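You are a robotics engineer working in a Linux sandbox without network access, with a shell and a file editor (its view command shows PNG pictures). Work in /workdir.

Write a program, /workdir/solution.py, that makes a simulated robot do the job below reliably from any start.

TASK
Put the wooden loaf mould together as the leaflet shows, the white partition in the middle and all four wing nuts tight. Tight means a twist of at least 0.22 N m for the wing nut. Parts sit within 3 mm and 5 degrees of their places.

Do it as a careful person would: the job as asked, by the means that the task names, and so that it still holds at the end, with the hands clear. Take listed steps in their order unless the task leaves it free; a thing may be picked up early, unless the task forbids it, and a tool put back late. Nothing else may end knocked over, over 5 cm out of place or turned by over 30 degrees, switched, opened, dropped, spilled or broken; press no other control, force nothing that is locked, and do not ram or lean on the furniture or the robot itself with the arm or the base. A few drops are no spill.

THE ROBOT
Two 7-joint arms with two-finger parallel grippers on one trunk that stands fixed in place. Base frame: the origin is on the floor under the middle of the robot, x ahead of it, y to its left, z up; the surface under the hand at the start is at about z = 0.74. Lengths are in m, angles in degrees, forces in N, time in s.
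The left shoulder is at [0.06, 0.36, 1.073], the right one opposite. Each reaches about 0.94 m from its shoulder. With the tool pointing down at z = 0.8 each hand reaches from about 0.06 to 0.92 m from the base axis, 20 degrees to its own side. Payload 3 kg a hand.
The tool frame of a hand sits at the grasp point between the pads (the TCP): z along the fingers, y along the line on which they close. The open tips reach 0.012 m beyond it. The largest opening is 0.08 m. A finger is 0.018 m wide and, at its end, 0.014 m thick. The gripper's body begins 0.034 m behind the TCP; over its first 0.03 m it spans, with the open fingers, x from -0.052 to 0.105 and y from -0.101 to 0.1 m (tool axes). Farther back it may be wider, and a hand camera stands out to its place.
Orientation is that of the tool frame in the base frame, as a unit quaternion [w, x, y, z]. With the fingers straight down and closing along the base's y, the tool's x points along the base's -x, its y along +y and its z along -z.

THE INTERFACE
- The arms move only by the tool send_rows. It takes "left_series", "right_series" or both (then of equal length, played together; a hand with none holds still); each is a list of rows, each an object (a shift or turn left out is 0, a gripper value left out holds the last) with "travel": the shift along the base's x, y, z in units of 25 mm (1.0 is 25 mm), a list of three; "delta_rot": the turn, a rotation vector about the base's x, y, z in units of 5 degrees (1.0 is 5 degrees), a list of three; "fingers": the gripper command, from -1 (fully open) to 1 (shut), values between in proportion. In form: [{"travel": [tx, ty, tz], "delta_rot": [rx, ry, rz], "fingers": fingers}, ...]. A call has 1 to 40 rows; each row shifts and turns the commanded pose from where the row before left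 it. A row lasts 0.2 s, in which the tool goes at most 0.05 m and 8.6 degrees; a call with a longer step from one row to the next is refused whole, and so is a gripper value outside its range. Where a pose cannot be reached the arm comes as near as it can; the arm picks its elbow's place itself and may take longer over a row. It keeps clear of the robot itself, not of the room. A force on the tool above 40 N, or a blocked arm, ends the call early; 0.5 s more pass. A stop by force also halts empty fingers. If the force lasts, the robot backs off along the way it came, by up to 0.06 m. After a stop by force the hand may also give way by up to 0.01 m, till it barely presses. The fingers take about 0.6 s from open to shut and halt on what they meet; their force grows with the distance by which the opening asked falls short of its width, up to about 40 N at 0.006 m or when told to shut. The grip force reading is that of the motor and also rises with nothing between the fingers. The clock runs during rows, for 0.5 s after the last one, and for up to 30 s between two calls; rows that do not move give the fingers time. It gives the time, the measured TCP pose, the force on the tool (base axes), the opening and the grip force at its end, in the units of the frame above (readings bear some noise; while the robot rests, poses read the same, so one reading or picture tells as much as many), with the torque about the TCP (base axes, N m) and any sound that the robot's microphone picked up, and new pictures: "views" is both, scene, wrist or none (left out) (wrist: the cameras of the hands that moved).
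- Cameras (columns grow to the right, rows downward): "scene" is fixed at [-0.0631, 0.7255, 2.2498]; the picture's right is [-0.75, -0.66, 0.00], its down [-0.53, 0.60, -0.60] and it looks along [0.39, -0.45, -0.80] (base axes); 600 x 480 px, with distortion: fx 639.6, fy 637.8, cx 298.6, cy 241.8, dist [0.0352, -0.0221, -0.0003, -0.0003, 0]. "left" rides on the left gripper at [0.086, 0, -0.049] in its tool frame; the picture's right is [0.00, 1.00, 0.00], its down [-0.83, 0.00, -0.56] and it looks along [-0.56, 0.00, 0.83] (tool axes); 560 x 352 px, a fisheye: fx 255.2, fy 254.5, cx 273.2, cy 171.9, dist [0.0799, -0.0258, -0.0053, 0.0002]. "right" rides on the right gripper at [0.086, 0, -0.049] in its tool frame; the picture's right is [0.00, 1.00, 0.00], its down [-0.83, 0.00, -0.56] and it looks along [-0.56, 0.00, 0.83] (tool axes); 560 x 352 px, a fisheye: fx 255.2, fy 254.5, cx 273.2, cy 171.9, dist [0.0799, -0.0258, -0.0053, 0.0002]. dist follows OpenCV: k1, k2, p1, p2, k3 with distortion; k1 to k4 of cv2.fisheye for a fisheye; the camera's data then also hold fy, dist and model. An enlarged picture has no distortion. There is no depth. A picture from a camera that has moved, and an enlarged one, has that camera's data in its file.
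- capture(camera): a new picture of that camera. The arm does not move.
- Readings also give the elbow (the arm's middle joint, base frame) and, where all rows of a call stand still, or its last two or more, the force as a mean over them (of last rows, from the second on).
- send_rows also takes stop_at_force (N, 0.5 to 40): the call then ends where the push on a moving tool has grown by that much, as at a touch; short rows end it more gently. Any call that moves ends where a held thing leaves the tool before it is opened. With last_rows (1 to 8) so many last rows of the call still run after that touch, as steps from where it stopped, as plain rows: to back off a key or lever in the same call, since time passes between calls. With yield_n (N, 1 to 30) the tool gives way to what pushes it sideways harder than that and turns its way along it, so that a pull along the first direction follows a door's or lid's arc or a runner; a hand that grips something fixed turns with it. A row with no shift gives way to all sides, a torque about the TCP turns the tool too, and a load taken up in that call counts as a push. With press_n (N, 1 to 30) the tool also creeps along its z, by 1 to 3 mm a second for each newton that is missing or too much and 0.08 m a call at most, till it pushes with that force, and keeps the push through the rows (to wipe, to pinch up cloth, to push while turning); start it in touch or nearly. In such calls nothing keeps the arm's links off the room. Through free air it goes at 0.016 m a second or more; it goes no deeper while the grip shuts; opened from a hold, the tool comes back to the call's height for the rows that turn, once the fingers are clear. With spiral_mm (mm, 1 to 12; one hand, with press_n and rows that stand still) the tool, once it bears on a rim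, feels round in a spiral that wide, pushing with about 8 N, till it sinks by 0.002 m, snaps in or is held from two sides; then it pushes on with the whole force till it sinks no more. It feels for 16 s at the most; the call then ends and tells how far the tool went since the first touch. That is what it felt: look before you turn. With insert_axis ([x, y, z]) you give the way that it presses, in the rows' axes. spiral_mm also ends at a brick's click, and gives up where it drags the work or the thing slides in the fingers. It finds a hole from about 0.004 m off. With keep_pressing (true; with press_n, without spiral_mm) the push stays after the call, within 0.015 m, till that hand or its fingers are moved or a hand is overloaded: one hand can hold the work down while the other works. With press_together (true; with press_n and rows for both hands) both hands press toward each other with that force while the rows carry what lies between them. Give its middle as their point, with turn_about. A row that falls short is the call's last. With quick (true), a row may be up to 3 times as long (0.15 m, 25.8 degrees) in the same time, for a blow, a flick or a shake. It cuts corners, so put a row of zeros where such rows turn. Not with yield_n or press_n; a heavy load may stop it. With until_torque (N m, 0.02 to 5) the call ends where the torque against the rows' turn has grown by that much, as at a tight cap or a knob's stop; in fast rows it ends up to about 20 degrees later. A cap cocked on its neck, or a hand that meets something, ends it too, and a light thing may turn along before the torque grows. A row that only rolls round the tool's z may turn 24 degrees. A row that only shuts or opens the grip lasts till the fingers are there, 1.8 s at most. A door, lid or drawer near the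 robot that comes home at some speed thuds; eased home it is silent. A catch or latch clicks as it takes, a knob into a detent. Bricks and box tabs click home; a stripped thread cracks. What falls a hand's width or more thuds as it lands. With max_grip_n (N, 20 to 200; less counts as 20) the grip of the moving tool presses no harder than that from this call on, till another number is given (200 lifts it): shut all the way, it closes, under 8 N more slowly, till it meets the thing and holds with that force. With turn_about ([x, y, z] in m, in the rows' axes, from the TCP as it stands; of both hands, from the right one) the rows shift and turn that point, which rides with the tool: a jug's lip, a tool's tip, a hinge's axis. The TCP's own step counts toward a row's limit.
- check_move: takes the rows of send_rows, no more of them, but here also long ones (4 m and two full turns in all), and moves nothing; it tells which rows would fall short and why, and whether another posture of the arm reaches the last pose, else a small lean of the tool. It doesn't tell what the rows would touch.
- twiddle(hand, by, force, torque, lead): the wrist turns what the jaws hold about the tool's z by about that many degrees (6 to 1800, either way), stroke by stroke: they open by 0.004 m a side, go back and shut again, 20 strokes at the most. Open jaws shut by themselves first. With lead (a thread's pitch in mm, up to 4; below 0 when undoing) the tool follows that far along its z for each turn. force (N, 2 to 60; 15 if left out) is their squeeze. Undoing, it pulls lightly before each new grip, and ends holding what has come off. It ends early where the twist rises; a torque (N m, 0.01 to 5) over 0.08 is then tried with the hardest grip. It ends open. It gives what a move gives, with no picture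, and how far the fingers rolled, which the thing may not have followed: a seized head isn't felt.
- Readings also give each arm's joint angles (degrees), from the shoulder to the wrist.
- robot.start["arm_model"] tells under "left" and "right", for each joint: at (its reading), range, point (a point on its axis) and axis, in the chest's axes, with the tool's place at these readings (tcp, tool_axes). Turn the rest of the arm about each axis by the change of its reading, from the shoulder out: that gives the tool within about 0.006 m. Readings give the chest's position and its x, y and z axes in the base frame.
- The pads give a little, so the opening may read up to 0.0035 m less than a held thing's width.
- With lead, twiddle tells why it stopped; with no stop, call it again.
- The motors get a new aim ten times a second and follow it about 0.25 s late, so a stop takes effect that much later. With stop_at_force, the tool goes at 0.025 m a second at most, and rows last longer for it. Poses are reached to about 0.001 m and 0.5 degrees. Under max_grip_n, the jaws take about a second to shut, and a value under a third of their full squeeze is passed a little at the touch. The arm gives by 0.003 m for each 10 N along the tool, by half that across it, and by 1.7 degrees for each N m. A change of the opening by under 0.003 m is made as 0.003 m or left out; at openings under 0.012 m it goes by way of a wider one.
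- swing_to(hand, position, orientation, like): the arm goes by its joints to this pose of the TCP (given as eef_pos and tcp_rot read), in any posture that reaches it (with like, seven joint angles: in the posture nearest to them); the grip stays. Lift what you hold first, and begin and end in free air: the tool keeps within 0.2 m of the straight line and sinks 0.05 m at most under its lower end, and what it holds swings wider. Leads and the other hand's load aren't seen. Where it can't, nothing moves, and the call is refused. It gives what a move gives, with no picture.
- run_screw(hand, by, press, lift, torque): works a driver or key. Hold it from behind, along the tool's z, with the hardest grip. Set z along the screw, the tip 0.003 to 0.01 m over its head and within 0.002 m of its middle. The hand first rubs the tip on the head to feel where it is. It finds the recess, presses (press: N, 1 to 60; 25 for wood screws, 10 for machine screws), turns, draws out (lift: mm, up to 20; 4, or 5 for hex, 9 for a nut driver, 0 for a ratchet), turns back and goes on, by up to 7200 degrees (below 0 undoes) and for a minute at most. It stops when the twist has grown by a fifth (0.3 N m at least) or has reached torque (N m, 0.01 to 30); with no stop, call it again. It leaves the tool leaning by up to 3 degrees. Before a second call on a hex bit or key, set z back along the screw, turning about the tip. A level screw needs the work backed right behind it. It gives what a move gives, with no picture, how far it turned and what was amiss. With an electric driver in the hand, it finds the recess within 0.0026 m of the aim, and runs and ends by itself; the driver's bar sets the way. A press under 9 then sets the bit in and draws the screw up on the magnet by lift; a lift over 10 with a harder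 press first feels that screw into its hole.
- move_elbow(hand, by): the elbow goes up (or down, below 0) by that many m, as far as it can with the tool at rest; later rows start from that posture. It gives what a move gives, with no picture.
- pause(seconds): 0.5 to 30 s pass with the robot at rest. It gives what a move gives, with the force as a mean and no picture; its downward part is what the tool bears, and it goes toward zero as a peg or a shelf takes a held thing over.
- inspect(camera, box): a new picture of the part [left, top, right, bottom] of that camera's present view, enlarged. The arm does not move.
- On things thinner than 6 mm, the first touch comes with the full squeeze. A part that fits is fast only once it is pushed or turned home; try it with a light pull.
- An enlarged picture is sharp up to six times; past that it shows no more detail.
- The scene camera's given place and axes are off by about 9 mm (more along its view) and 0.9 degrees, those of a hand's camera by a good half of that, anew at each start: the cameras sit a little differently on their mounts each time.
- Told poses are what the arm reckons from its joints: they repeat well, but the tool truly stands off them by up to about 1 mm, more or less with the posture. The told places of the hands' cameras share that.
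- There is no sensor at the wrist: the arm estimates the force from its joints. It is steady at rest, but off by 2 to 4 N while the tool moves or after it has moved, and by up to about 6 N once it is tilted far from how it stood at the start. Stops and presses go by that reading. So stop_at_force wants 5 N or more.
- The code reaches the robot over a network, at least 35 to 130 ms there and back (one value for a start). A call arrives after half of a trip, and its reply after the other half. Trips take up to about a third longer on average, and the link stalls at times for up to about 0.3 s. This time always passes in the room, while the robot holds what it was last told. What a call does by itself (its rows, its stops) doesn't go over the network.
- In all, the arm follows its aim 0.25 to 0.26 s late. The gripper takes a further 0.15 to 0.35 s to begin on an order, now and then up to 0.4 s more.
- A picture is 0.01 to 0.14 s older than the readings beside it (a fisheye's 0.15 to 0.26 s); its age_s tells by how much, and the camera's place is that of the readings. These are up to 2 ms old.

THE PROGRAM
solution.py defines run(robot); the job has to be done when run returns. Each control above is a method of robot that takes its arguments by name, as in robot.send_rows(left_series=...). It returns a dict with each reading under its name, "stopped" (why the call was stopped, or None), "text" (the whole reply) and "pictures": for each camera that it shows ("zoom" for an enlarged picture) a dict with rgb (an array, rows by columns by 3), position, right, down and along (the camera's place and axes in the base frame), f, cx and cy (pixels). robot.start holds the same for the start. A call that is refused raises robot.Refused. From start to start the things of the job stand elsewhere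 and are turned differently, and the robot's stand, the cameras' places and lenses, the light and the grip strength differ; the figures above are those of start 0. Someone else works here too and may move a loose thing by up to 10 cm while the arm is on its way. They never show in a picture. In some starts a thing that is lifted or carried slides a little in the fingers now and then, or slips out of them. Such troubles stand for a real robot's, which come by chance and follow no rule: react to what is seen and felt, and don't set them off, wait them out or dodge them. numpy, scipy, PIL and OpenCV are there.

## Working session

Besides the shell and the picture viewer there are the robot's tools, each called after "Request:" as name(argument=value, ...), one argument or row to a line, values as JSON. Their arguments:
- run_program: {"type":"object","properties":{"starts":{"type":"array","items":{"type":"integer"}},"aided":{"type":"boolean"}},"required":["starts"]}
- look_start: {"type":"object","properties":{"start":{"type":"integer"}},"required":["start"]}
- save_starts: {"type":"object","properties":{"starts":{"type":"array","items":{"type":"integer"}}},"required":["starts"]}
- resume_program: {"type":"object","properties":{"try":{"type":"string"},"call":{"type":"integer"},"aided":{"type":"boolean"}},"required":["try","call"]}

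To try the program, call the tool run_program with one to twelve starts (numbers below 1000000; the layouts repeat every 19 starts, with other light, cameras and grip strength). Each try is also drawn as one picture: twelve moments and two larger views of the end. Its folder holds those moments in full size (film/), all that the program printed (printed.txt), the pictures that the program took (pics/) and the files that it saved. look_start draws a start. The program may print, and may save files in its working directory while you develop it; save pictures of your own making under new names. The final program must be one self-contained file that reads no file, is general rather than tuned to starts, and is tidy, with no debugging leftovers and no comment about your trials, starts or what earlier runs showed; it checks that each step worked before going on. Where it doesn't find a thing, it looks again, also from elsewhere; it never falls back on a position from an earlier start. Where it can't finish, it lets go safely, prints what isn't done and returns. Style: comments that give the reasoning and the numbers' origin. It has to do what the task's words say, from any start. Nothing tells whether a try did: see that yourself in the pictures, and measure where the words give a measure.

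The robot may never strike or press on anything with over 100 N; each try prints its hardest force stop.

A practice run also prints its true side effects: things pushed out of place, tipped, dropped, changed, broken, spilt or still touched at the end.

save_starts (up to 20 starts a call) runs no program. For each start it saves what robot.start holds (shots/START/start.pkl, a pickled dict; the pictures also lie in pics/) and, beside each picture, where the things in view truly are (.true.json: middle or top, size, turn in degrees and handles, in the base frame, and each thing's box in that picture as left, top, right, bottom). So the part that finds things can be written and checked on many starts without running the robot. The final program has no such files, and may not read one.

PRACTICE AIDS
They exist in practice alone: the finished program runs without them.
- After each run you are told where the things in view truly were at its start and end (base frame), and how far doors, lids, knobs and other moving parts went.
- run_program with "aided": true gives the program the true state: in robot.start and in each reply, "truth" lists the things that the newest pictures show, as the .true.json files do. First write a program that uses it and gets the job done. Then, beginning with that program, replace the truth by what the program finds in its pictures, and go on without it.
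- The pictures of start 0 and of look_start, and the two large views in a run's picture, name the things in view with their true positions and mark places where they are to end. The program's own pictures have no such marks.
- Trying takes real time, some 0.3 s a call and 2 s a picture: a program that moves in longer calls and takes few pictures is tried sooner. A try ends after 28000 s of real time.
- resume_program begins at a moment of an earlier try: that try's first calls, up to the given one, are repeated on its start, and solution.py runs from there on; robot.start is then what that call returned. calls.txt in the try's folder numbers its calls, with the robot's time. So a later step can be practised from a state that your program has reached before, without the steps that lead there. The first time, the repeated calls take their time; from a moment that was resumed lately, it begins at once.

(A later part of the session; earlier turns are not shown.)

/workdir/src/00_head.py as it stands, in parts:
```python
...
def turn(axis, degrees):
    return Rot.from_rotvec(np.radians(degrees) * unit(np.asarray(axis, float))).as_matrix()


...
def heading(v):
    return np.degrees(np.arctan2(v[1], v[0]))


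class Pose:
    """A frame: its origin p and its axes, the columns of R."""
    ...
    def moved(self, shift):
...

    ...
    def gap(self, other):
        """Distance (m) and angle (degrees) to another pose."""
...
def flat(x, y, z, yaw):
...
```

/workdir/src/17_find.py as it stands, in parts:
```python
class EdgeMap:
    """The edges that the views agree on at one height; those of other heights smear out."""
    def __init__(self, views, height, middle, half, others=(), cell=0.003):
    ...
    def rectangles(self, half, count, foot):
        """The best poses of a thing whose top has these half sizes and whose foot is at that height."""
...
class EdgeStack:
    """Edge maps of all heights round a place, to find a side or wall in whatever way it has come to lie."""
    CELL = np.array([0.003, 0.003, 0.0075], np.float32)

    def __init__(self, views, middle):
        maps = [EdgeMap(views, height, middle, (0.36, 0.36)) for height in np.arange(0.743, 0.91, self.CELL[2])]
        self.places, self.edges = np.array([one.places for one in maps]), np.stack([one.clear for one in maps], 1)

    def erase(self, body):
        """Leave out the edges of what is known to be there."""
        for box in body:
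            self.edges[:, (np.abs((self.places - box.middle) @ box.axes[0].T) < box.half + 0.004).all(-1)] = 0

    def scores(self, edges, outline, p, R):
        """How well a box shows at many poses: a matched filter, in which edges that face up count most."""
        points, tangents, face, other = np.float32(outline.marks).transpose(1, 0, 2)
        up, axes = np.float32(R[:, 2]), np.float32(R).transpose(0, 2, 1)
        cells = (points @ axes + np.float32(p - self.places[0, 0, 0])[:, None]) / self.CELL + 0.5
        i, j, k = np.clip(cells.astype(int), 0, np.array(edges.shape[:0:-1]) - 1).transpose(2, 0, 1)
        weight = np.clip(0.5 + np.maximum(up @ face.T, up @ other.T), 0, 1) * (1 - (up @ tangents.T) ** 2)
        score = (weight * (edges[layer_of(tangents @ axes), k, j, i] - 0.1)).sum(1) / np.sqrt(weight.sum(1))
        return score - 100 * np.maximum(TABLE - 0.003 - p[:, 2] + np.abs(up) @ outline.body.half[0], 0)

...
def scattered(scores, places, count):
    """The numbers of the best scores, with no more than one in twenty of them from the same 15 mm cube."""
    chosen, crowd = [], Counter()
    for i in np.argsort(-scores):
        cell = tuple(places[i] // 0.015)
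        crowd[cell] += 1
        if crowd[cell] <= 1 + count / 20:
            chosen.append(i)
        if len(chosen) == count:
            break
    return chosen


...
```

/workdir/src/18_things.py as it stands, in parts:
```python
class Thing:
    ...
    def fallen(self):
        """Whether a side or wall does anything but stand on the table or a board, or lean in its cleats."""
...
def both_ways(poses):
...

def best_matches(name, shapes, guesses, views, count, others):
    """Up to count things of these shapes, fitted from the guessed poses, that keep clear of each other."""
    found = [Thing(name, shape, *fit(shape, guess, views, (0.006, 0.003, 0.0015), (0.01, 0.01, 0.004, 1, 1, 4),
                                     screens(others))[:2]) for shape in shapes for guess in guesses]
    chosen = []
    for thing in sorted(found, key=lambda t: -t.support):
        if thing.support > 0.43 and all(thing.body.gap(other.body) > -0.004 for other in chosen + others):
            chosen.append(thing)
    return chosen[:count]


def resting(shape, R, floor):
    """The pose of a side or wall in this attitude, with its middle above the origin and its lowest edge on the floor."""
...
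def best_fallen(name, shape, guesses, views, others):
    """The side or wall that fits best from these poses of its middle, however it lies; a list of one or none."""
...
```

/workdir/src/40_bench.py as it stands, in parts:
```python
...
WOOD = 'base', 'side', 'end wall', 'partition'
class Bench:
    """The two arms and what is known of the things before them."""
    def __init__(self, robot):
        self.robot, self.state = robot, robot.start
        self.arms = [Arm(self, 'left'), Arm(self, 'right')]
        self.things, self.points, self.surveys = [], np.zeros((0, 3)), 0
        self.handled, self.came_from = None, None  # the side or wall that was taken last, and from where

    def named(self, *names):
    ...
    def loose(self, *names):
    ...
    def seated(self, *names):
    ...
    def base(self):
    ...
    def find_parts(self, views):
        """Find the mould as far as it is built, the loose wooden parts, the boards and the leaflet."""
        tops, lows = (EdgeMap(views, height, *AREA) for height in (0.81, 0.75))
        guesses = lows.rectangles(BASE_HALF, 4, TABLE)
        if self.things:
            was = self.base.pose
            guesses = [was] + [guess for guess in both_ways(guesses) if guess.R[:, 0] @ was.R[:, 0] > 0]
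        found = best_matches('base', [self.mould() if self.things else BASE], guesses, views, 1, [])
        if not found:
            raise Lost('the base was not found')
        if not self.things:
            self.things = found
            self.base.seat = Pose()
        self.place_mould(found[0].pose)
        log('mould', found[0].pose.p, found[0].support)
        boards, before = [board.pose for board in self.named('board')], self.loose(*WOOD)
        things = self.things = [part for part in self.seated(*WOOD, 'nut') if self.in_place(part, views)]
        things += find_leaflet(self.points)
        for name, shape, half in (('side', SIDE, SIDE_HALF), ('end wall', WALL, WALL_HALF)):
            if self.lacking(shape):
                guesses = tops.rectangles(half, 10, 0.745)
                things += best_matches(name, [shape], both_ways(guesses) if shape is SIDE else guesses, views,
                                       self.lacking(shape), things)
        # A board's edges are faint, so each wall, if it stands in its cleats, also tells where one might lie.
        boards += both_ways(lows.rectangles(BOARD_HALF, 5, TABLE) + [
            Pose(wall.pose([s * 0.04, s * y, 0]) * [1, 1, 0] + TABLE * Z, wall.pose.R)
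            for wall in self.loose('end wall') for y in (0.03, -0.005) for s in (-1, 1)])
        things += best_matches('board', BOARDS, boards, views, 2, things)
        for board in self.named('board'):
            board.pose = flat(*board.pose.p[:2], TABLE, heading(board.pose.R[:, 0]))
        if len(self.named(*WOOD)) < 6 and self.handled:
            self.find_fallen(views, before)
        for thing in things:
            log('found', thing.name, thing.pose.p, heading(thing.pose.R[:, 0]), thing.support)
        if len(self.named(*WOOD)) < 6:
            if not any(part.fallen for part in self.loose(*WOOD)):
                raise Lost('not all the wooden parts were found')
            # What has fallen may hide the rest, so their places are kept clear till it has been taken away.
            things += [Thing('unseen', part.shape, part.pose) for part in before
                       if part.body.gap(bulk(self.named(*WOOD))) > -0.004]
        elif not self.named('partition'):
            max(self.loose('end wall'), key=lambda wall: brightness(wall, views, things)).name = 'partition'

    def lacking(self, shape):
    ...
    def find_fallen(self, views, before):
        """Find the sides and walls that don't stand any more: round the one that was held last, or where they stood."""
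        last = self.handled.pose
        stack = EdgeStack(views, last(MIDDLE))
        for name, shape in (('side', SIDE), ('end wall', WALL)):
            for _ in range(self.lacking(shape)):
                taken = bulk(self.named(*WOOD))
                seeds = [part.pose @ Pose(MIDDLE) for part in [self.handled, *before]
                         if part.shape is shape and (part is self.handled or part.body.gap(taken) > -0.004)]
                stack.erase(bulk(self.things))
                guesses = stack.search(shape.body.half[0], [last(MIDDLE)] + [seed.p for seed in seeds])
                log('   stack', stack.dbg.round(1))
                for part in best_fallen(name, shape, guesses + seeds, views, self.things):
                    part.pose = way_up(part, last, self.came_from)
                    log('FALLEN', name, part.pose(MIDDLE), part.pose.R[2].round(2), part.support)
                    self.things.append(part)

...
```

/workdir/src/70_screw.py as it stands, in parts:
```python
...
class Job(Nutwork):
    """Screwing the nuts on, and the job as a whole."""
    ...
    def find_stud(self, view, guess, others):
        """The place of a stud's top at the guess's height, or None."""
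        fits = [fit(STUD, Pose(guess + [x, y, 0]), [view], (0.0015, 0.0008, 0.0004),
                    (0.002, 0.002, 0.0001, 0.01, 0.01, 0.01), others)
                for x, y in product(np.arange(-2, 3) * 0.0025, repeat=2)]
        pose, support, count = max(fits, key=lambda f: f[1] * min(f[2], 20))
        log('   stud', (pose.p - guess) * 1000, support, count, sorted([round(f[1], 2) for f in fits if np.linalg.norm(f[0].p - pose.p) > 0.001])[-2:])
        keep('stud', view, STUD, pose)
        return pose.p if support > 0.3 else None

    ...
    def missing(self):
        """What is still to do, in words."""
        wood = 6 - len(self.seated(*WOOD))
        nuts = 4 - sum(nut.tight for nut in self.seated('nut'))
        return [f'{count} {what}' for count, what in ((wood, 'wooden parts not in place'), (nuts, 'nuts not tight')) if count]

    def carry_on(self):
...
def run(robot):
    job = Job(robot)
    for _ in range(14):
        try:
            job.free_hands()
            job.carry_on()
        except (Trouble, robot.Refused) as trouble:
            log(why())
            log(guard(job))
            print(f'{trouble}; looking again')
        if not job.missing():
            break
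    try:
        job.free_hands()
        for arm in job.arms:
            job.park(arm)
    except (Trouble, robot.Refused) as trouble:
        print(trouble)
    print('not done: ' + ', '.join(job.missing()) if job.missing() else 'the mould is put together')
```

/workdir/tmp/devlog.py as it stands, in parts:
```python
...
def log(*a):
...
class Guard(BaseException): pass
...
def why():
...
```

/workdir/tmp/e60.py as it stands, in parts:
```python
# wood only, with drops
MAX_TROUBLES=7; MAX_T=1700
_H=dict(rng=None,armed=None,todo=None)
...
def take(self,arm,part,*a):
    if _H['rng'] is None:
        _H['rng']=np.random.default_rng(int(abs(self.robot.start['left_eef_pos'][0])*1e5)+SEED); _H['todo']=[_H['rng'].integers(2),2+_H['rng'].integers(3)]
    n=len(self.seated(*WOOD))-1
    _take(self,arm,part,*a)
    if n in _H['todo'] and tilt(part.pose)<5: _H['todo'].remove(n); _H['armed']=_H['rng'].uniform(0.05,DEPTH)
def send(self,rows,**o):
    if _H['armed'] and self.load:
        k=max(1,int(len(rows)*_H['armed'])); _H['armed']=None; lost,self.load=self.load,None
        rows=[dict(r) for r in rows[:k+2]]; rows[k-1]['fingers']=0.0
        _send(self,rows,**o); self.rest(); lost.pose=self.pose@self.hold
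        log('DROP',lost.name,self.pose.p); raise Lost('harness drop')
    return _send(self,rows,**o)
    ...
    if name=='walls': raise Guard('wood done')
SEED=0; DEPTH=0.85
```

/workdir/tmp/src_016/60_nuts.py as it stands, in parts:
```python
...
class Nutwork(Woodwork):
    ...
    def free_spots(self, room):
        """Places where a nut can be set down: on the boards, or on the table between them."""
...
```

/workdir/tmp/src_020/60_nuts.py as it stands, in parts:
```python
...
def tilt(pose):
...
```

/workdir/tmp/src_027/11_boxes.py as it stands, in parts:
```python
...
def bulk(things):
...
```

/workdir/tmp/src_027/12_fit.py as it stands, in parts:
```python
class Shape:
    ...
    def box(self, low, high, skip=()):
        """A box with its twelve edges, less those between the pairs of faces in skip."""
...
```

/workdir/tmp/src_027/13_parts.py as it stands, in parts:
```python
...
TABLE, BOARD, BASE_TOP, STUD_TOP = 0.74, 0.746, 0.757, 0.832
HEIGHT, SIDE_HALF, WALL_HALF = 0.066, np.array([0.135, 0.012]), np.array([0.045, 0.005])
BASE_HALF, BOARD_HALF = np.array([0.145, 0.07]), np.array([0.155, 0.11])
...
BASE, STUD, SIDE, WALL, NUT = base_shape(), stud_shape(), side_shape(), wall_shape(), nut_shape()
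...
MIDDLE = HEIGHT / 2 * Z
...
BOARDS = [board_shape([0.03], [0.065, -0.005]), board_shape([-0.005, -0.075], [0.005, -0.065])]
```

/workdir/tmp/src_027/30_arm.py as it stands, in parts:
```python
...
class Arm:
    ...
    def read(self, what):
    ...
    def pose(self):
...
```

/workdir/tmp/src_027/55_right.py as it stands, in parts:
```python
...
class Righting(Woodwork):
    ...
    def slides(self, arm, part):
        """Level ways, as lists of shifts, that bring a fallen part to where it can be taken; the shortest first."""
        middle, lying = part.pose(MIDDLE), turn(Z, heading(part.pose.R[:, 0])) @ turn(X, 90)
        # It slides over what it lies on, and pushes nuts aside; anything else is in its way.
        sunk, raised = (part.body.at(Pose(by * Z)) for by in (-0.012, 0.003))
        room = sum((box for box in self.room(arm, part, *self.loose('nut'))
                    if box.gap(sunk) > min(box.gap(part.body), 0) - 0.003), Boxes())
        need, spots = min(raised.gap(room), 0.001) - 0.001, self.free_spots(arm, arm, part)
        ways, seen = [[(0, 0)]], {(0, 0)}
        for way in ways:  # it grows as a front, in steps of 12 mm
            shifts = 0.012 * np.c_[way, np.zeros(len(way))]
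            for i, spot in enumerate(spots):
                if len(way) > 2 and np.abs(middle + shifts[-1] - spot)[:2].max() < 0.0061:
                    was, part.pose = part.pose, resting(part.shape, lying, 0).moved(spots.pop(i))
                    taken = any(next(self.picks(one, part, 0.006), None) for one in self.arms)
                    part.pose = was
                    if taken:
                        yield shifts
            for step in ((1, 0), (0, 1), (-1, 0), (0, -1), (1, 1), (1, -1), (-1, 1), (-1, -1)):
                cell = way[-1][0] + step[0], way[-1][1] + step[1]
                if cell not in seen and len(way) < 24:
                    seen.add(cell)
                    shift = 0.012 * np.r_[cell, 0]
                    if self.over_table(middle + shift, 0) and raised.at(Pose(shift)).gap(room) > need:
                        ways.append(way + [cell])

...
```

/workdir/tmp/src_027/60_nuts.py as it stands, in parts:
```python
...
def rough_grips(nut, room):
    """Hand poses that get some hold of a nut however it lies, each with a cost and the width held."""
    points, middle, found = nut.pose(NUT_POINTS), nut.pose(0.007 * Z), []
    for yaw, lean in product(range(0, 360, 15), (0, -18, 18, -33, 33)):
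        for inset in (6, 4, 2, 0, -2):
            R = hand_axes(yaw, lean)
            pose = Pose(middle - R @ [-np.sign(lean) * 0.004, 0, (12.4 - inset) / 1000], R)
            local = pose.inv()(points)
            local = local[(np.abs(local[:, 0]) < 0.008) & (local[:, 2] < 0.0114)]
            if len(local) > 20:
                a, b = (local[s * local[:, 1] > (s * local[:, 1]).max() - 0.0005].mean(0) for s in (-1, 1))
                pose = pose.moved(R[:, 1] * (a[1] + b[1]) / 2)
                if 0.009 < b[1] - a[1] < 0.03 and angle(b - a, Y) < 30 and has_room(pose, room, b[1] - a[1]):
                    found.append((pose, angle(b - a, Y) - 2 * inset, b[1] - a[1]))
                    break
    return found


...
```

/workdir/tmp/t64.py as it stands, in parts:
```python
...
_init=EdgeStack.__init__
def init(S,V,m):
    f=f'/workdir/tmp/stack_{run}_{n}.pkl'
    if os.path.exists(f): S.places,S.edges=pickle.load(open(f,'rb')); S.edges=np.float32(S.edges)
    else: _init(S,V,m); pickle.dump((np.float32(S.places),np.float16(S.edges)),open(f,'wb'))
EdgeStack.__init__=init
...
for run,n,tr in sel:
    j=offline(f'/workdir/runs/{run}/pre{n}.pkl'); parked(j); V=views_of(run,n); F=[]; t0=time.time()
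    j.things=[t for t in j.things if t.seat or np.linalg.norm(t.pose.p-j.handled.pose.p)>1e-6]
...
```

View /workdir/tmp/a.png

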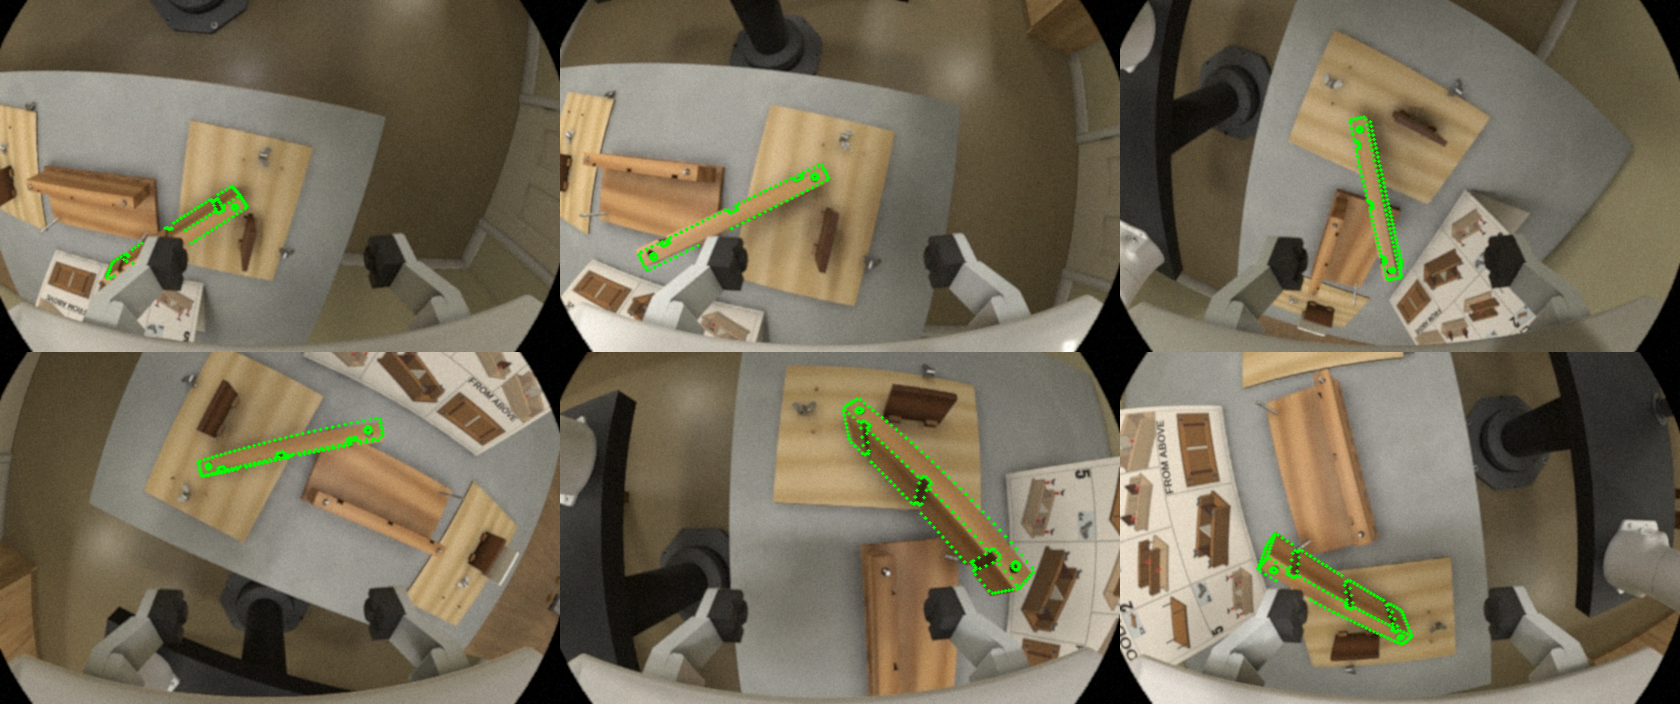

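```bash
cd /workdir; python3 - <<'EOF'
def sub(p,a,b):
    s=open(p).read(); assert s.count(a)==1,(p,a,s.count(a)); open(p,'w').write(s.replace(a,b))
sub('src/17_find.py','''    """Edge maps of all heights round a place, to find a side or wall in whatever way it has come to lie."""''',
'''    """The edges at all heights round a place that earlier views don't show: they tell where a part has fallen."""''')
sub('src/17_find.py','''    def __init__(self, views, middle):
        maps = [EdgeMap(views, height, middle, (0.36, 0.36)) for height in np.arange(0.743, 0.91, self.CELL[2])]
        self.places, self.edges = np.array([one.places for one in maps]), np.stack([one.clear for one in maps], 1)
''','''    def __init__(self, views, earlier, middle):
        maps = [[EdgeMap(some, height, middle, (0.33, 0.33)) for some in (views, earlier)]
                for height in np.arange(0.743, 0.91, self.CELL[2])]
        self.places = np.array([now.places for now, _ in maps])
        self.edges = np.stack([np.maximum(now.clear - then.clear, 0) for now, then in maps], 1)
''')
sub('src/17_find.py',"- 0.1)).sum(1)","- 0.05)).sum(1)")
sub('src/17_find.py',"""        for box in body:
            self.edges[:, (np.abs((self.places - box.middle) @ box.axes[0].T) < box.half + 0.004).all(-1)] = 0
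""","""        for box in body:
            outside = (np.abs((self.places - box.middle) @ box.axes[0].T) - box.half).max(-1)
            self.edges[:, outside < 0.004] = np.where(outside[outside < 0.004] < -0.003, -0.5, 0)
""")
sub('src/17_find.py','"""Leave out the edges of what is known to be there."""','"""Leave out the edges of what is known to be there, and count its inside against any other thing."""')
sub('src/17_find.py',"places[i] // 0.015","places[i] // 0.025")
sub('src/17_find.py',"same 15 mm cube","same 25 mm cube")
sub('src/40_bench.py',"EdgeStack(views, last(MIDDLE))","EdgeStack(views, self.first_views, last(MIDDLE))")
sub('src/40_bench.py',"stack.erase(bulk(self.things))","stack.erase(taken)")
sub('src/40_bench.py',"best_fallen(name, shape, guesses + seeds, views, self.things)","best_fallen(name, shape, guesses + seeds, views, self.named(*WOOD, 'board'))")
sub('src/40_bench.py',"""        self.things, self.points, self.surveys = [], np.zeros((0, 3)), 0
""","""        self.things, self.points, self.surveys, self.first_views = [], np.zeros((0, 3)), 0, None
""")
sub('src/40_bench.py',"""            self.things = found
""","""            self.things, self.first_views = found, views
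""")
sub('src/40_bench.py',"""        boards, before = [board.pose for board in self.named('board')], self.loose(*WOOD)
""","""        boards, before = self.named('board'), self.loose(*WOOD)
""")
sub('src/40_bench.py',"""                guesses = tops.rectangles(half, 10, 0.745)
                things += best_matches(name, [shape], both_ways(guesses) if shape is SIDE else guesses, views,
                                       self.lacking(shape), things)
        # A board's edges are faint, so each wall, if it stands in its cleats, also tells where one might lie.
        boards += both_ways(lows.rectangles(BOARD_HALF, 5, TABLE) + [
            Pose(wall.pose([s * 0.04, s * y, 0]) * [1, 1, 0] + TABLE * Z, wall.pose.R)
            for wall in self.loose('end wall') for y in (0.03, -0.005) for s in (-1, 1)])
        things += best_matches('board', BOARDS, boards, views, 2, things)
""","""                guesses = tops.rectangles(half, 10, 0.745)
                if shape is SIDE:
                    guesses = both_ways(guesses)
                elif self.handled:  # after a knock, a wall leans by 9 degrees in its cleats
                    guesses = [guess @ Pose(HEIGHT * Z, turn(X, lean)) @ Pose(-HEIGHT * Z)
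                               for guess in guesses for lean in (0, -9, 9)]
                things += best_matches(name, [shape], guesses, views, self.lacking(shape), things)
        # A board's edges are faint, so each wall, if it stands in its cleats, also tells where one might lie.
        guesses = both_ways(lows.rectangles(BOARD_HALF, 5, TABLE) + [
            flat(*wall.pose([s * 0.04, s * y, 0])[:2], TABLE, heading(wall.pose.R[:, 0]))
            for wall in self.loose('end wall') for y in (0.03, -0.005) for s in (-1, 1)])
        for board in boards:
            things += best_matches('board', [board.shape], alike(board.pose, guesses), views, 1, things) or [board]
        things += best_matches('board', BOARDS, guesses, views, 2 - len(boards), things) if len(boards) < 2 else []
""")
sub('src/40_bench.py',"""        if self.things:
            was = self.base.pose
            guesses = [was] + [guess for guess in both_ways(guesses) if guess.R[:, 0] @ was.R[:, 0] > 0]
""","""        if self.things:
            guesses = alike(self.base.pose, both_ways(guesses))
""")
sub('src/18_things.py',"""def best_matches(""",'''def alike(pose, guesses):
    """A thing's last pose, and those of the guesses that it may have been moved to."""
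    return [pose] + [guess for guess in guesses if guess.gap(pose)[0] < 0.15 and guess.gap(pose)[1] < 90]


def best_matches(''')
EOF
rm tmp/stack_0*; sed -i 's/def init(S,V,m):/def init(S,V,E,m):/; s/_init(S,V,m)/_init(S,V,E,m)/; s/F=\[\]; t0=time.time()/F=[]; t0=time.time(); j.first_views=views_of(run,1)/' tmp/t64.py
python3 tmp/t64.py 0 > tmp/o1.txt 2>&1 & python3 tmp/t64.py 1 > tmp/o2.txt 2>&1; wait; cut -c1-150 tmp/o1.txt tmp/o2.txt
```

```text
022_start0 3
     [2.9,2.3,2.2,2. ,1.8,1.8]
     FALLEN side [0.7451,0.0209,0.7625] [ 0.08,-1.  , 0.  ] 0.6538 other 0.50 err 0.5
     68s 8 0 2
022_start5 2
     [1.6,1.5,1.5,1.4,1.3,1.2]
     FALLEN side [0.6851,0.261 ,0.8274] [-0.38,-0.01, 0.92] 0.6488 other 0.41 err 1.0
     64s 8 0 2
022_start10 2
     [3. ,2.5,2.4,2.3,2.1,2. ]
     FALLEN side [ 0.7214,-0.2362, 0.7555] [-0.04, 1.  , 0.01] 0.6744 other 0.52 err 1.7
     [2.8,2.8,2.4,2.4,2.2,2.2]
     FALLEN end wall [ 0.6226,-0.4007, 0.7624] [-0.02, 1.  , 0.01] 0.7174 other 0.46 err 1.0
     74s 8 0 2
025_start2 2
     [2.1,2. ,2. ,2. ,1.8,1.7]
     FALLEN side [0.6314,0.2027,0.8227] [-0.23,-0.34, 0.91] 0.6389 other 0.35 err 0.9
     [2. ,2. ,2. ,2. ,2. ,1.8]
     FALLEN end wall [0.6089,0.3063,0.7798] [ 0.01,-0.14, 0.99] 0.7083 other 0.27 err 1.4
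     64s 8 0 2
025_start8 2
     [2.5,2.5,2.1,2.1,2.1,2.1]
     FALLEN side [0.5039,0.3252,0.8124] [0.3 ,0.14,0.95] 0.7427 other 0.37 err 0.5
     [1.6,1.6,1.6,1.5,1.5,1.5]
     FALLEN end wall [0.5376,0.4268,0.7787] [-0.  ,-0.12, 0.99] 0.738 other 0.32 err 1.9
     59s 8 0 2
022_start2 2
     9s 8 0 2
022_start8 2
     [3. ,2.4,2.3,2.3,2.3,2.3]
     FALLEN side [0.5058,0.2954,0.7617] [ 0.04, 0.99,-0.11] 0.6766 other 0.51 err 0.8
     62s 8 0 2
022_start12 2
     [2.5,1.6,1.6,1.5,1.5,1.3]
     FALLEN side [0.7662,0.3046,0.7573] [-0.,-1., 0.] 0.6201 other 0.39 err 0.8
     59s 8 0 2
025_start12 2
     [2.9,2.4,2.4,2.3,2.2,2. ]
     FALLEN side [0.795 ,0.1799,0.7625] [-0.07, 1.  ,-0.02] 0.643 other 0.49 err 0.6
     62s 8 0 2
025_start10 2
     11s 8 0 2
```

```bash
cd /workdir; grep -h '   stud' runs/02[01]*/log.txt | cut -c1-90 | sort -t']' -k2 -n | awk '{print}' | head -40; grep -n -A4 '   stud' runs/021_start44/log.txt | grep -E 'stud|height|k[0-9]' | cut -c1-100 | head -50
```

```text
   stud [-4.7534, 0.2887, 0.0002] 0.2711 28 [0.27, 0.27]
   stud [-4.7534, 0.0256, 0.0003] 0.2716 28 [0.26, 0.27]
   stud [ 2.934 , 4.7754,-0.0011] 0.2717 28 [0.27, 0.27]
   stud [2.1563,0.7607,0.0019] 0.273 28 [0.26, 0.27]
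   stud [-4.4355,-0.134 ,-0.001 ] 0.2749 28 [0.27, 0.27]
   stud [-3.2611, 4.7466, 0.0002] 0.2771 28 [0.27, 0.28]
   stud [1.973 ,0.6234,0.0016] 0.2774 28 [0.27, 0.27]
   stud [-4.7249, 0.1409,-0.0004] 0.2777 28 [0.28, 0.28]
   stud [-4.5131, 0.3454, 0.0018] 0.2788 28 [0.27, 0.27]
   stud [-4.7657, 0.3362, 0.0016] 0.2792 28 [0.26, 0.27]
   stud [-0.3606,-4.387 ,-0.0003] 0.2801 28 [0.23, 0.24]
   stud [-4.5351, 0.5678, 0.0007] 0.2808 28 [0.26, 0.27]
   stud [ 2.243 , 4.1947,-0.0035] 0.281 28 [0.27, 0.27]
   stud [-4.677 , 0.4292, 0.0012] 0.2812 28 [0.26, 0.27]
   stud [ 2.6959, 4.2257,-0.002 ] 0.2814 28 [0.26, 0.26]
   stud [-4.5799, 0.2448, 0.0013] 0.2815 28 [0.28, 0.28]
   stud [ 2.7592, 4.6482,-0.0003] 0.2816 28 [0.26, 0.27]
   stud [ 2.3527, 4.3234,-0.0027] 0.2819 28 [0.25, 0.28]
   stud [ 2.6221, 4.8408,-0.0006] 0.282 28 [0.27, 0.28]
   stud [-3.4679, 4.786 , 0.0001] 0.2823 28 [0.27, 0.28]
   stud [-4.4011, 0.1001, 0.001 ] 0.2823 28 [0.27, 0.28]
   stud [-4.2019, 2.7095, 0.0014] 0.2826 28 [0.28, 0.28]
   stud [-3.4942, 4.8652,-0.0002] 0.2828 28 [0.26, 0.28]
   stud [0.7608,4.7512,0.0002] 0.2834 28 [0.26, 0.27]
   stud [-4.593 , 0.0947,-0.    ] 0.2842 28 [0.27, 0.27]
   stud [-3.3466, 4.7211,-0.0009] 0.2843 28 [0.27, 0.28]
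   stud [-4.3559, 0.2643, 0.0013] 0.2847 28 [0.27, 0.27]
   stud [-4.487 , 0.3263, 0.0023] 0.2847 28 [0.27, 0.28]
   stud [ 2.3091, 4.1885,-0.0023] 0.2851 28 [0.27, 0.28]
   stud [-4.3746, 0.4158, 0.0012] 0.2851 28 [0.28, 0.28]
   stud [-4.6754, 0.1592, 0.001 ] 0.2852 28 [0.27, 0.28]
   stud [-2.9586, 5.3036, 0.0002] 0.2853 28 [0.26, 0.27]
   stud [ 2.6632, 4.4519,-0.0014] 0.2856 28 [0.27, 0.28]
   stud [-3.2814, 5.3311, 0.0006] 0.2867 28 [0.27, 0.28]
   stud [-4.4376, 0.2697, 0.0011] 0.2867 28 [0.28, 0.28]
   stud [ 2.4232, 4.5156,-0.002 ] 0.2868 28 [0.27, 0.29]
   stud [ 0.7705, 4.487 ,-0.0002] 0.2869 28 [0.28, 0.29]
   stud [1.9409,1.0487,0.0023] 0.2872 28 [0.26, 0.28]
   stud [-4.4575, 0.152 , 0.0006] 0.2874 28 [0.28, 0.28]
   stud [-4.6107, 0.1144, 0.0002] 0.2887 28 [0.28, 0.29]
179:   stud [ 0.4015,-3.2017,-0.0013] 0.418 28 [0.39, 0.41]
180-   [k042]
195:   stud [-4.5918,-2.1105, 0.0008] 0.3981 28 [0.36, 0.39]
196-   [k045]
211:   stud [0.9975,0.5269,0.0055] 0.7541 28 [0.46, 0.47]
212-   [k048]
430:   stud [1.2394,0.4134,0.0042] 0.7998 28 [0.38, 0.42]
431-   [k059]
```

```bash
cd /workdir; for r in runs/02[01]*; do echo -n "$(basename $r): "; grep -h '   stud' $r/log.txt | sed -E 's/.*\[([^]]*)\] ([0-9.]+) [0-9]+ \[.*/\1 \2/' | tr -d ' ' | head -0; grep -h '   stud' $r/log.txt | sed -E 's/   stud \[([^,]*),([^,]*),[^]]*\] ([0-9.]+).*/\1 \2 \3/' | awk '{printf "(%.1f,%.1f %.2f) ",$1,$2,$3}' | cut -c1-230; echo; done; sed -n 170,215p runs/021_start44/log.txt | cut -c1-150 | grep -v touch; cat tmp/m.py
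```

```text
020_start25: (0.6,2.1 0.45) (0.1,-0.4 0.74) 

020_start29: (0.8,0.5 0.71) (-0.6,1.5 0.81) (0.4,0.2 0.67) (0.2,1.5 0.61) 

020_start34: (1.5,-0.9 0.76) (0.6,0.3 0.64) (3.4,-2.4 0.30) (0.2,0.5 0.32) (5.7,-4.9 0.30) (2.7,2.3 0.35) (-0.3,4.2 0.41) (-0.1,5.4 0.38) (-0.4,-4.4 0.28) (2.5,-5.6 0.36) (5.3,2.1 0.31) (-2.7,2.0 0.42) (-2.8,2.1 0.46) (-3.8,2.5 0.38) (-4.6,5.1

020_start4: (2.5,0.4 0.70) 

021_start44: (0.4,-3.2 0.42) (-4.6,-2.1 0.40) (1.0,0.5 0.75) (1.2,0.4 0.80) 

021_start48: 
021_start50: 
021_start61: (1.5,-1.5 0.72) (1.3,0.2 0.64) (0.7,-2.2 0.70) (0.1,0.1 0.73) 

   travel t 541.1 [ 0.5909,-0.1602, 0.8753] off 0.6 0.4 elbow 0.02 sunk -0.00 q7 -3 
   refit [-0.2015, 0.0261, 0.3364] [ 0.02,-0.  ,-0.02] 0.5726 379
   [k040]
   pressed t=548.6 [ 0.5908,-0.1597, 0.8406] F [-0.7,-0.3, 2.1] T [-0.02,-0.05, 0.  ] op 0.0345 q7 -62 
   find [0.58, 0.78, 0.79, 0.79]
   nut hold [-0.1422,-0.0753, 3.0819] [-0.4083,-0.0753,-0.0168] [-0.8,-0.4,-0.5] tilt 0 0.8031 op 0.0345 False
   [k041]
   stud [ 0.4015,-3.2017,-0.0013] 0.418 28 [0.39, 0.41]
   [k042]
   over err [-0.2522, 0.1652,-0.7   ]
   pressed t=557.9 [ 0.5706,-0.1798, 0.8496] F [-0.3, 0.4, 3. ] T [-0.07, 0.02,-0.03] op 0.0345 q7 -63 
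   height 9.0
   travel t 561.3 [ 0.5907,-0.1602, 0.8756] off 0.8 0.3 elbow 0.01 sunk -0.00 q7 -3 
   refit [ 0.1811,-0.0565,-0.11  ] [ 0.02,-0.01,-0.03] 0.5686 382
   [k043]
   pressed t=568.9 [ 0.5915,-0.1606, 0.8407] F [-0.3, 1.2, 1. ] T [-0.28,-0.04, 0.01] op 0.0345 q7 -63 
   find [0.49, 0.78, 0.79, 0.79]
   nut hold [-0.2925,-0.1008, 3.1485] [-0.1504,-0.0255, 0.0666] [-0.2, 0.4,-0.1] tilt 1 0.8017 op 0.0345 False
   [k044]
   stud [-4.5918,-2.1105, 0.0008] 0.3981 28 [0.36, 0.39]
   [k045]
   over err [ 0.1369, 0.2012,-0.3   ]
   pressed t=578.3 [ 0.5653,-0.1788, 0.8496] F [-1.3, 0.5, 1.9] T [-0.05,-0.19, 0.08] op 0.0345 q7 -63 
   height 8.9
   travel t 581.5 [ 0.5908,-0.1602, 0.8755] off 0.6 0.3 elbow 0.01 sunk -0.00 q7 -3 
   refit [0.042 ,0.1829,0.0272] [ 0.02,-0.  , 0.02] 0.5762 379
   [k046]
   pressed t=588.9 [ 0.5911,-0.1606, 0.8406] F [-0.5,-0.5, 2.5] T [ 0.05,-0.11, 0.03] op 0.0345 q7 -62 
   find [0.53, 0.8, 0.81, 0.81]
   nut hold [-0.1268,-0.0927, 3.0429] [ 0.1658, 0.0081,-0.1056] [ 0.2,-0. , 0. ] tilt 0 0.8164 op 0.0345 False
   [k047]
   stud [0.9975,0.5269,0.0055] 0.7541 28 [0.46, 0.47]
   [k048]
   over err [ 0.24  , 0.1582,-0.3   ]
import sys,glob
from PIL import Image
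d=sys.argv[1]; cols=int(sys.argv[2]); size=int(sys.argv[3]); fs=[]
for k in sys.argv[4:]: fs+=sorted(glob.glob(f'/workdir/runs/{d}/k{k}*.jpg')) if k[0].isdigit() and '/' not in k else sorted(glob.glob(f'/workdir/runs/{d}/k*{k}.jpg')) if '/' not in k else sorted(glob.glob('/workdir/runs/'+k))
ims=[Image.open(f).convert('RGB') for f in fs]; ims=[i.resize((size,int(size*i.height/i.width)),Image.LANCZOS) for i in ims]
h=max(i.height for i in ims); W=Image.new('RGB',(size*cols,h*((len(ims)+cols-1)//cols)))
for k,i in enumerate(ims): W.paste(i,((k%cols)*size,(k//cols)*h))
W.save('/workdir/tmp/a.png'); print([f.split('/')[-1] for f in fs])
```

```bash
cd /workdir; python3 - <<'EOF'
def sub(p,a,b):
    s=open(p).read(); assert s.count(a)==1,(p,a,s.count(a)); open(p,'w').write(s.replace(a,b))
sub('src/70_screw.py',"product(np.arange(-2, 3) * 0.0025, repeat=2)","product(np.arange(-5, 6) * 0.0011, repeat=2)")
sub('src/60_nuts.py',"(0, -18, 18, -33, 33)):","(0, -18, 18, -33, 33, 48)):")
sub('src/70_screw.py',"""    job = Job(robot)
    for _ in range(14):
        try:""","""    job, stalls, least = Job(robot), 0, 99
    while job.missing() and stalls < 8:  # a fallen part may take several rounds that put nothing in place
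        try:""")
sub('src/70_screw.py',"""        if not job.missing():
            break
""","""        left = sum(job.missing().values())
        stalls, least = 0 if left < least else stalls + 1, min(left, least)
""")
sub('src/70_screw.py','''        """What is still to do, in words."""
        wood = 6 - len(self.seated(*WOOD))
        nuts = 4 - sum(nut.tight for nut in self.seated('nut'))
        return [f'{count} {what}' for count, what in ((wood, 'wooden parts not in place'), (nuts, 'nuts not tight')) if count]
''','''        """What is still to do, and how many of each."""
        left = {'wooden parts not in place': 6 - len(self.seated(*WOOD)),
                'nuts not tight': 4 - sum(nut.tight for nut in self.seated('nut'))}
        return {what: count for what, count in left.items() if count}
''')
sub('src/70_screw.py',"""    print('not done: ' + ', '.join(job.missing()) if job.missing() else 'the mould is put together')""",
"""    left = ', '.join(f'{count} {what}' for what, count in job.missing().items())
    print('not done: ' + left if left else 'the mould is put together')""")
sub('src/55_right.py',"""            for i, spot in enumerate(spots):
                if len(way) > 2 and np.abs(middle + shifts[-1] - spot)[:2].max() < 0.0061:
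                    was, part.pose = part.pose, resting(part.shape, lying, 0).moved(spots.pop(i))
""","""            for spot in spots[np.abs(middle + shifts[-1] - spots)[:, :2].max(1) < 0.0061]:
                if len(way) > 2:
                    was, part.pose = part.pose, resting(part.shape, lying, 0).moved(spot)
""")
sub('src/55_right.py',"min(raised.gap(room), 0.001) - 0.001, self.free_spots(arm, arm, part)","min(raised.gap(room), 0.001) - 0.001, np.reshape(self.free_spots(arm, arm, part), (-1, 3))")
s=open('tmp/e60.py').read()
s=s.replace("_H['todo']=[_H['rng'].integers(2),2+_H['rng'].integers(3)]","_H['todo']=list(TODO)").replace("uniform(0.05,DEPTH)","uniform(*DEPTH)").replace("SEED=0; DEPTH=0.85","SEED=0; DEPTH=(0.6,0.95); TODO=[2,3,4]")
s=s.replace("log('DROP',lost.name,self.pose.p); raise","self.bench.things.remove(lost); log('DROP',lost.name,self.pose.p); raise").replace("MAX_TROUBLES=7; MAX_T=1700","MAX_TROUBLES=7; MAX_T=2000")
s=s.replace("    if n in _H['todo'] and tilt(part.pose)<5:","    if n in _H['todo'] and tilt(part.pose)<5 and part.lifts==1:")
s+='''
_fp=Bench.find_parts; _SAME=[0]
_guard=guard
def guard(job):
    w=why(); _SAME[0]=_SAME[0]+1 if ('not all the' in w or 'no hand can' in w) else 0
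    if _SAME[0]>=2: raise Guard('stuck')
    return _guard(job)
'''
open('tmp/e60.py','w').write(s)
EOF
tmp/mk.sh tmp/e60.py
```

```text
(no output)
```

Request:
run_program(
  starts=[1,3,7,9,11,15],
  aided=true,
)

```text
start 1: the program ran to its end; ended at 444 s after 243 calls; force stops 0; side effects: none; picture: runs/028_start1/film.png
truly, at the start (base frame, m): studded base board middle [0.715, 0.079, 0.786], turned -97.0 degrees; grooved side middle [0.674, 0.306, 0.779], turned -4.0 degrees; end wall middle [0.722, 0.405, 0.779], turned -94.0 degrees; grooved side middle [0.636, -0.142, 0.779], turned 3.0 degrees; end wall middle [0.68, -0.217, 0.779], turned -87.0 degrees; loaf partition middle [0.683, -0.287, 0.779], turned -87.0 degrees; wing nut middle [0.761, 0.454, 0.752], turned -58.0 degrees; wing nut middle [0.659, 0.484, 0.752], turned 180.0 degrees; wing nut middle [0.498, -0.202, 0.752], turned -42.0 degrees; wing nut middle [0.561, -0.219, 0.752], turned -133.0 degrees; right mould parts board middle [0.64, -0.214, 0.749], turned -87.0 degrees; left mould parts board middle [0.679, 0.378, 0.749], turned -94.0 degrees
truly, at the end (base frame, m): studded base board middle [0.715, 0.079, 0.786], turned -96.0 degrees; grooved side middle [0.767, 0.073, 0.79], turned 84.0 degrees; end wall middle [0.722, 0.186, 0.837], turned 93.0 degrees; grooved side middle [0.662, 0.085, 0.79], turned -96.0 degrees; end wall middle [0.68, -0.217, 0.779], turned -87.0 degrees; loaf partition middle [0.683, -0.287, 0.779], turned -87.0 degrees; wing nut middle [0.76, 0.455, 0.752], turned -58.0 degrees; wing nut middle [0.659, 0.484, 0.752], turned 180.0 degrees; wing nut middle [0.498, -0.202, 0.752], turned -42.0 degrees; wing nut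 middle [0.561, -0.219, 0.752], turned -133.0 degrees; right mould parts board middle [0.64, -0.214, 0.749], turned -87.0 degrees

start 3: the program ran to its end; ended at 938 s after 561 calls; force stops 0; side effects: none; picture: runs/028_start3/film.png
truly, at the start (base frame, m): studded base board middle [0.715, -0.036, 0.786], turned -93.0 degrees; grooved side middle [0.708, 0.208, 0.779], turned -164.0 degrees; end wall middle [0.675, 0.305, 0.779], turned -94.0 degrees; grooved side middle [0.659, -0.255, 0.779], turned 1.0 degrees; end wall middle [0.717, -0.347, 0.779], turned -95.0 degrees; loaf partition middle [0.711, -0.416, 0.779], turned -95.0 degrees; wing nut middle [0.486, 0.299, 0.752], turned 62.0 degrees; wing nut middle [0.684, 0.365, 0.752], turned -133.0 degrees; wing nut middle [0.539, -0.332, 0.752], turned -153.0 degrees; wing nut middle [0.611, -0.37, 0.752], turned 16.0 degrees; left mould parts board middle [0.633, 0.278, 0.749], turned -94.0 degrees; right mould parts board middle [0.677, -0.338, 0.749], turned -95.0 degrees
truly, at the end (base frame, m): studded base board middle [0.729, 0.155, 0.786], turned -86.0 degrees; grooved side middle [0.676, 0.151, 0.79], turned -85.0 degrees; end wall middle [0.73, 0.266, 0.831], turned -95.0 degrees; grooved side middle [0.781, 0.16, 0.79], turned 94.0 degrees; end wall middle [0.736, 0.06, 0.79], turned -86.0 degrees; loaf partition middle [0.711, -0.416, 0.779], turned -95.0 degrees; wing nut middle [0.461, 0.391, 0.752], turned 74.0 degrees; wing nut middle [0.646, 0.496, 0.752], turned -122.0 degrees; wing nut middle [0.539, -0.332, 0.752], turned -153.0 degrees; wing nut middle [0.611, -0.37, 0.752], turned 16.0 degrees

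start 7: the program ran to its end; ended at 1159 s after 610 calls; force stops 0; side effects: none; picture: runs/028_start7/film.png
truly, at the start (base frame, m): studded base board middle [0.683, 0.004, 0.786], turned -33.0 degrees; grooved side middle [0.688, 0.236, 0.779], turned -169.0 degrees; end wall middle [0.686, 0.311, 0.779], turned -91.0 degrees; grooved side middle [0.653, -0.222, 0.779], turned -4.0 degrees; end wall middle [0.688, -0.301, 0.779], turned -94.0 degrees; loaf partition middle [0.684, -0.371, 0.779], turned -94.0 degrees; wing nut middle [0.504, 0.26, 0.752], turned -173.0 degrees; wing nut middle [0.633, 0.367, 0.752], turned 97.0 degrees; wing nut middle [0.512, -0.279, 0.752], turned -157.0 degrees; wing nut middle [0.587, -0.387, 0.752], turned -92.0 degrees; right mould parts board middle [0.649, -0.294, 0.749], turned -94.0 degrees; left mould parts board middle [0.646, 0.281, 0.749], turned -91.0 degrees
truly, at the end (base frame, m): studded base board middle [0.645, -0.012, 0.786], turned -33.0 degrees; grooved side middle [0.673, 0.033, 0.79], turned 147.0 degrees; end wall middle [0.564, 0.043, 0.79], turned 147.0 degrees; grooved side middle [0.615, -0.056, 0.79], turned -33.0 degrees; end wall middle [0.71, -0.059, 0.802], turned 149.0 degrees; loaf partition middle [0.684, -0.371, 0.779], turned -94.0 degrees; wing nut middle [0.504, 0.26, 0.752], turned -173.0 degrees; wing nut middle [0.633, 0.367, 0.752], turned 97.0 degrees; wing nut middle [0.512, -0.279, 0.752], turned -157.0 degrees; wing nut middle [0.587, -0.387, 0.752], turned -92.0 degrees; loaf mould leaflet middle [0.967, 0.052, 0.873], turned -87.0 degrees; left mould parts board middle [0.646, 0.281, 0.749], turned -91.0 degrees; right mould parts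 board middle [0.649, -0.294, 0.749], turned -94.0 degrees

start 9: the program ran to its end; ended at 870 s after 497 calls; force stops 0; side effects: none; picture: runs/028_start9/film.png
truly, at the start (base frame, m): studded base board middle [0.629, -0.076, 0.786], turned -103.0 degrees; grooved side middle [0.579, 0.179, 0.779], turned 6.0 degrees; end wall middle [0.609, 0.285, 0.779], turned -84.0 degrees; grooved side middle [0.533, -0.304, 0.779], turned -3.0 degrees; end wall middle [0.569, -0.383, 0.779], turned -93.0 degrees; loaf partition middle [0.566, -0.453, 0.779], turned -93.0 degrees; wing nut middle [0.417, 0.124, 0.747], turned -72.0 degrees; wing nut middle [0.446, 0.326, 0.752], turned -97.0 degrees; wing nut middle [0.389, -0.371, 0.752], turned 40.0 degrees; wing nut middle [0.448, -0.471, 0.752], turned -89.0 degrees; right mould parts board middle [0.53, -0.376, 0.749], turned -93.0 degrees; left mould parts board middle [0.572, 0.251, 0.749], turned -84.0 degrees
truly, at the end (base frame, m): studded base board middle [0.591, -0.068, 0.786], turned -102.0 degrees; grooved side middle [0.539, -0.058, 0.79], turned -102.0 degrees; end wall middle [0.609, 0.026, 0.79], turned 78.0 degrees; grooved side middle [0.641, -0.08, 0.79], turned 78.0 degrees; end wall middle [0.569, -0.162, 0.79], turned -102.0 degrees; loaf partition middle [0.589, -0.069, 0.79], turned -102.0 degrees; wing nut middle [0.417, 0.124, 0.747], turned -72.0 degrees; wing nut middle [0.446, 0.326, 0.752], turned -97.0 degrees; wing nut middle [0.389, -0.371, 0.752], turned 40.0 degrees; wing nut middle [0.448, -0.471, 0.752], turned -89.0 degrees; loaf mould leaflet middle [0.877, -0.098, 0.873], turned -84.0 degrees; right mould parts board middle [0.53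, -0.376, 0.749], turned -93.0 degrees; left mould parts board middle [0.572, 0.251, 0.749], turned -84.0 degrees

start 11: the program ran to its end; ended at 443 s after 243 calls; force stops 0; side effects: none; picture: runs/028_start11/film.png
truly, at the start (base frame, m): studded base board middle [0.613, 0.072, 0.786], turned -96.0 degrees; grooved side middle [0.589, 0.257, 0.779], turned -3.0 degrees; end wall middle [0.58, 0.394, 0.779], turned -88.0 degrees; grooved side middle [0.512, -0.2, 0.779], turned -178.0 degrees; end wall middle [0.588, -0.248, 0.779], turned -85.0 degrees; loaf partition middle [0.594, -0.318, 0.779], turned -85.0 degrees; wing nut middle [0.583, 0.353, 0.752], turned -24.0 degrees; wing nut middle [0.381, 0.462, 0.748], turned 85.0 degrees; wing nut middle [0.406, -0.309, 0.752], turned 99.0 degrees; wing nut middle [0.688, -0.314, 0.752], turned 36.0 degrees; left mould parts board middle [0.541, 0.363, 0.749], turned -88.0 degrees; right mould parts board middle [0.548, -0.247, 0.749], turned -85.0 degrees
truly, at the end (base frame, m): studded base board middle [0.612, 0.072, 0.786], turned -96.0 degrees; grooved side middle [0.664, 0.066, 0.79], turned 84.0 degrees; end wall middle [0.62, 0.122, 0.762], turned -3.0 degrees; grooved side middle [0.559, 0.076, 0.79], turned -96.0 degrees; end wall middle [0.588, -0.248, 0.779], turned -85.0 degrees; loaf partition middle [0.594, -0.318, 0.779], turned -85.0 degrees; wing nut middle [0.584, 0.353, 0.752], turned -24.0 degrees; wing nut middle [0.381, 0.462, 0.748], turned 85.0 degrees; wing nut middle [0.406, -0.309, 0.752], turned 99.0 degrees; wing nut middle [0.688, -0.314, 0.752], turned 36.0 degrees; right mould parts board middle [0.548, -0.247, 0.749], turned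 -85.0 degrees; left mould parts board middle [0.541, 0.363, 0.749], turned -88.0 degrees

start 15: the program ran to its end; ended at 822 s after 474 calls; force stops 0; side effects: none; picture: runs/028_start15/film.png
truly, at the start (base frame, m): studded base board middle [0.53, 0.145, 0.786], turned 14.0 degrees; grooved side middle [0.491, 0.34, 0.779], turned -168.0 degrees; end wall middle [0.56, 0.445, 0.779], turned -81.0 degrees; grooved side middle [0.504, -0.122, 0.779], turned 11.0 degrees; end wall middle [0.508, -0.198, 0.779], turned -81.0 degrees; loaf partition middle [0.519, -0.267, 0.779], turned -81.0 degrees; wing nut middle [0.366, 0.374, 0.746], turned 158.0 degrees; wing nut middle [0.469, 0.432, 0.752], turned -28.0 degrees; wing nut middle [0.347, -0.246, 0.752], turned 15.0 degrees; wing nut middle [0.385, -0.314, 0.752], turned -155.0 degrees; left mould parts board middle [0.525, 0.409, 0.749], turned -81.0 degrees; right mould parts board middle [0.468, -0.199, 0.749], turned -81.0 degrees; loaf mould leaflet middle [0.848, 0.067, 0.873], turned -88.0 degrees
truly, at the end (base frame, m): studded base board middle [0.529, 0.146, 0.786], turned 14.0 degrees; grooved side middle [0.515, 0.196, 0.79], turned -166.0 degrees; end wall middle [0.434, 0.123, 0.79], turned -166.0 degrees; grooved side middle [0.54, 0.094, 0.79], turned 14.0 degrees; end wall middle [0.62, 0.169, 0.79], turned 14.0 degrees; loaf partition middle [0.527, 0.145, 0.79], turned 14.0 degrees; wing nut middle [0.347, -0.246, 0.752], turned 15.0 degrees; wing nut middle [0.385, -0.314, 0.752], turned -155.0 degrees; left mould parts board middle [0.525, 0.409, 0.749], turned -81.0 degrees; loaf mould leaflet middle [0.848, 0.067, 0.873], turned -88.0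 degrees; right mould parts board middle [0.468, -0.199, 0.749], turned -81.0 degrees
```

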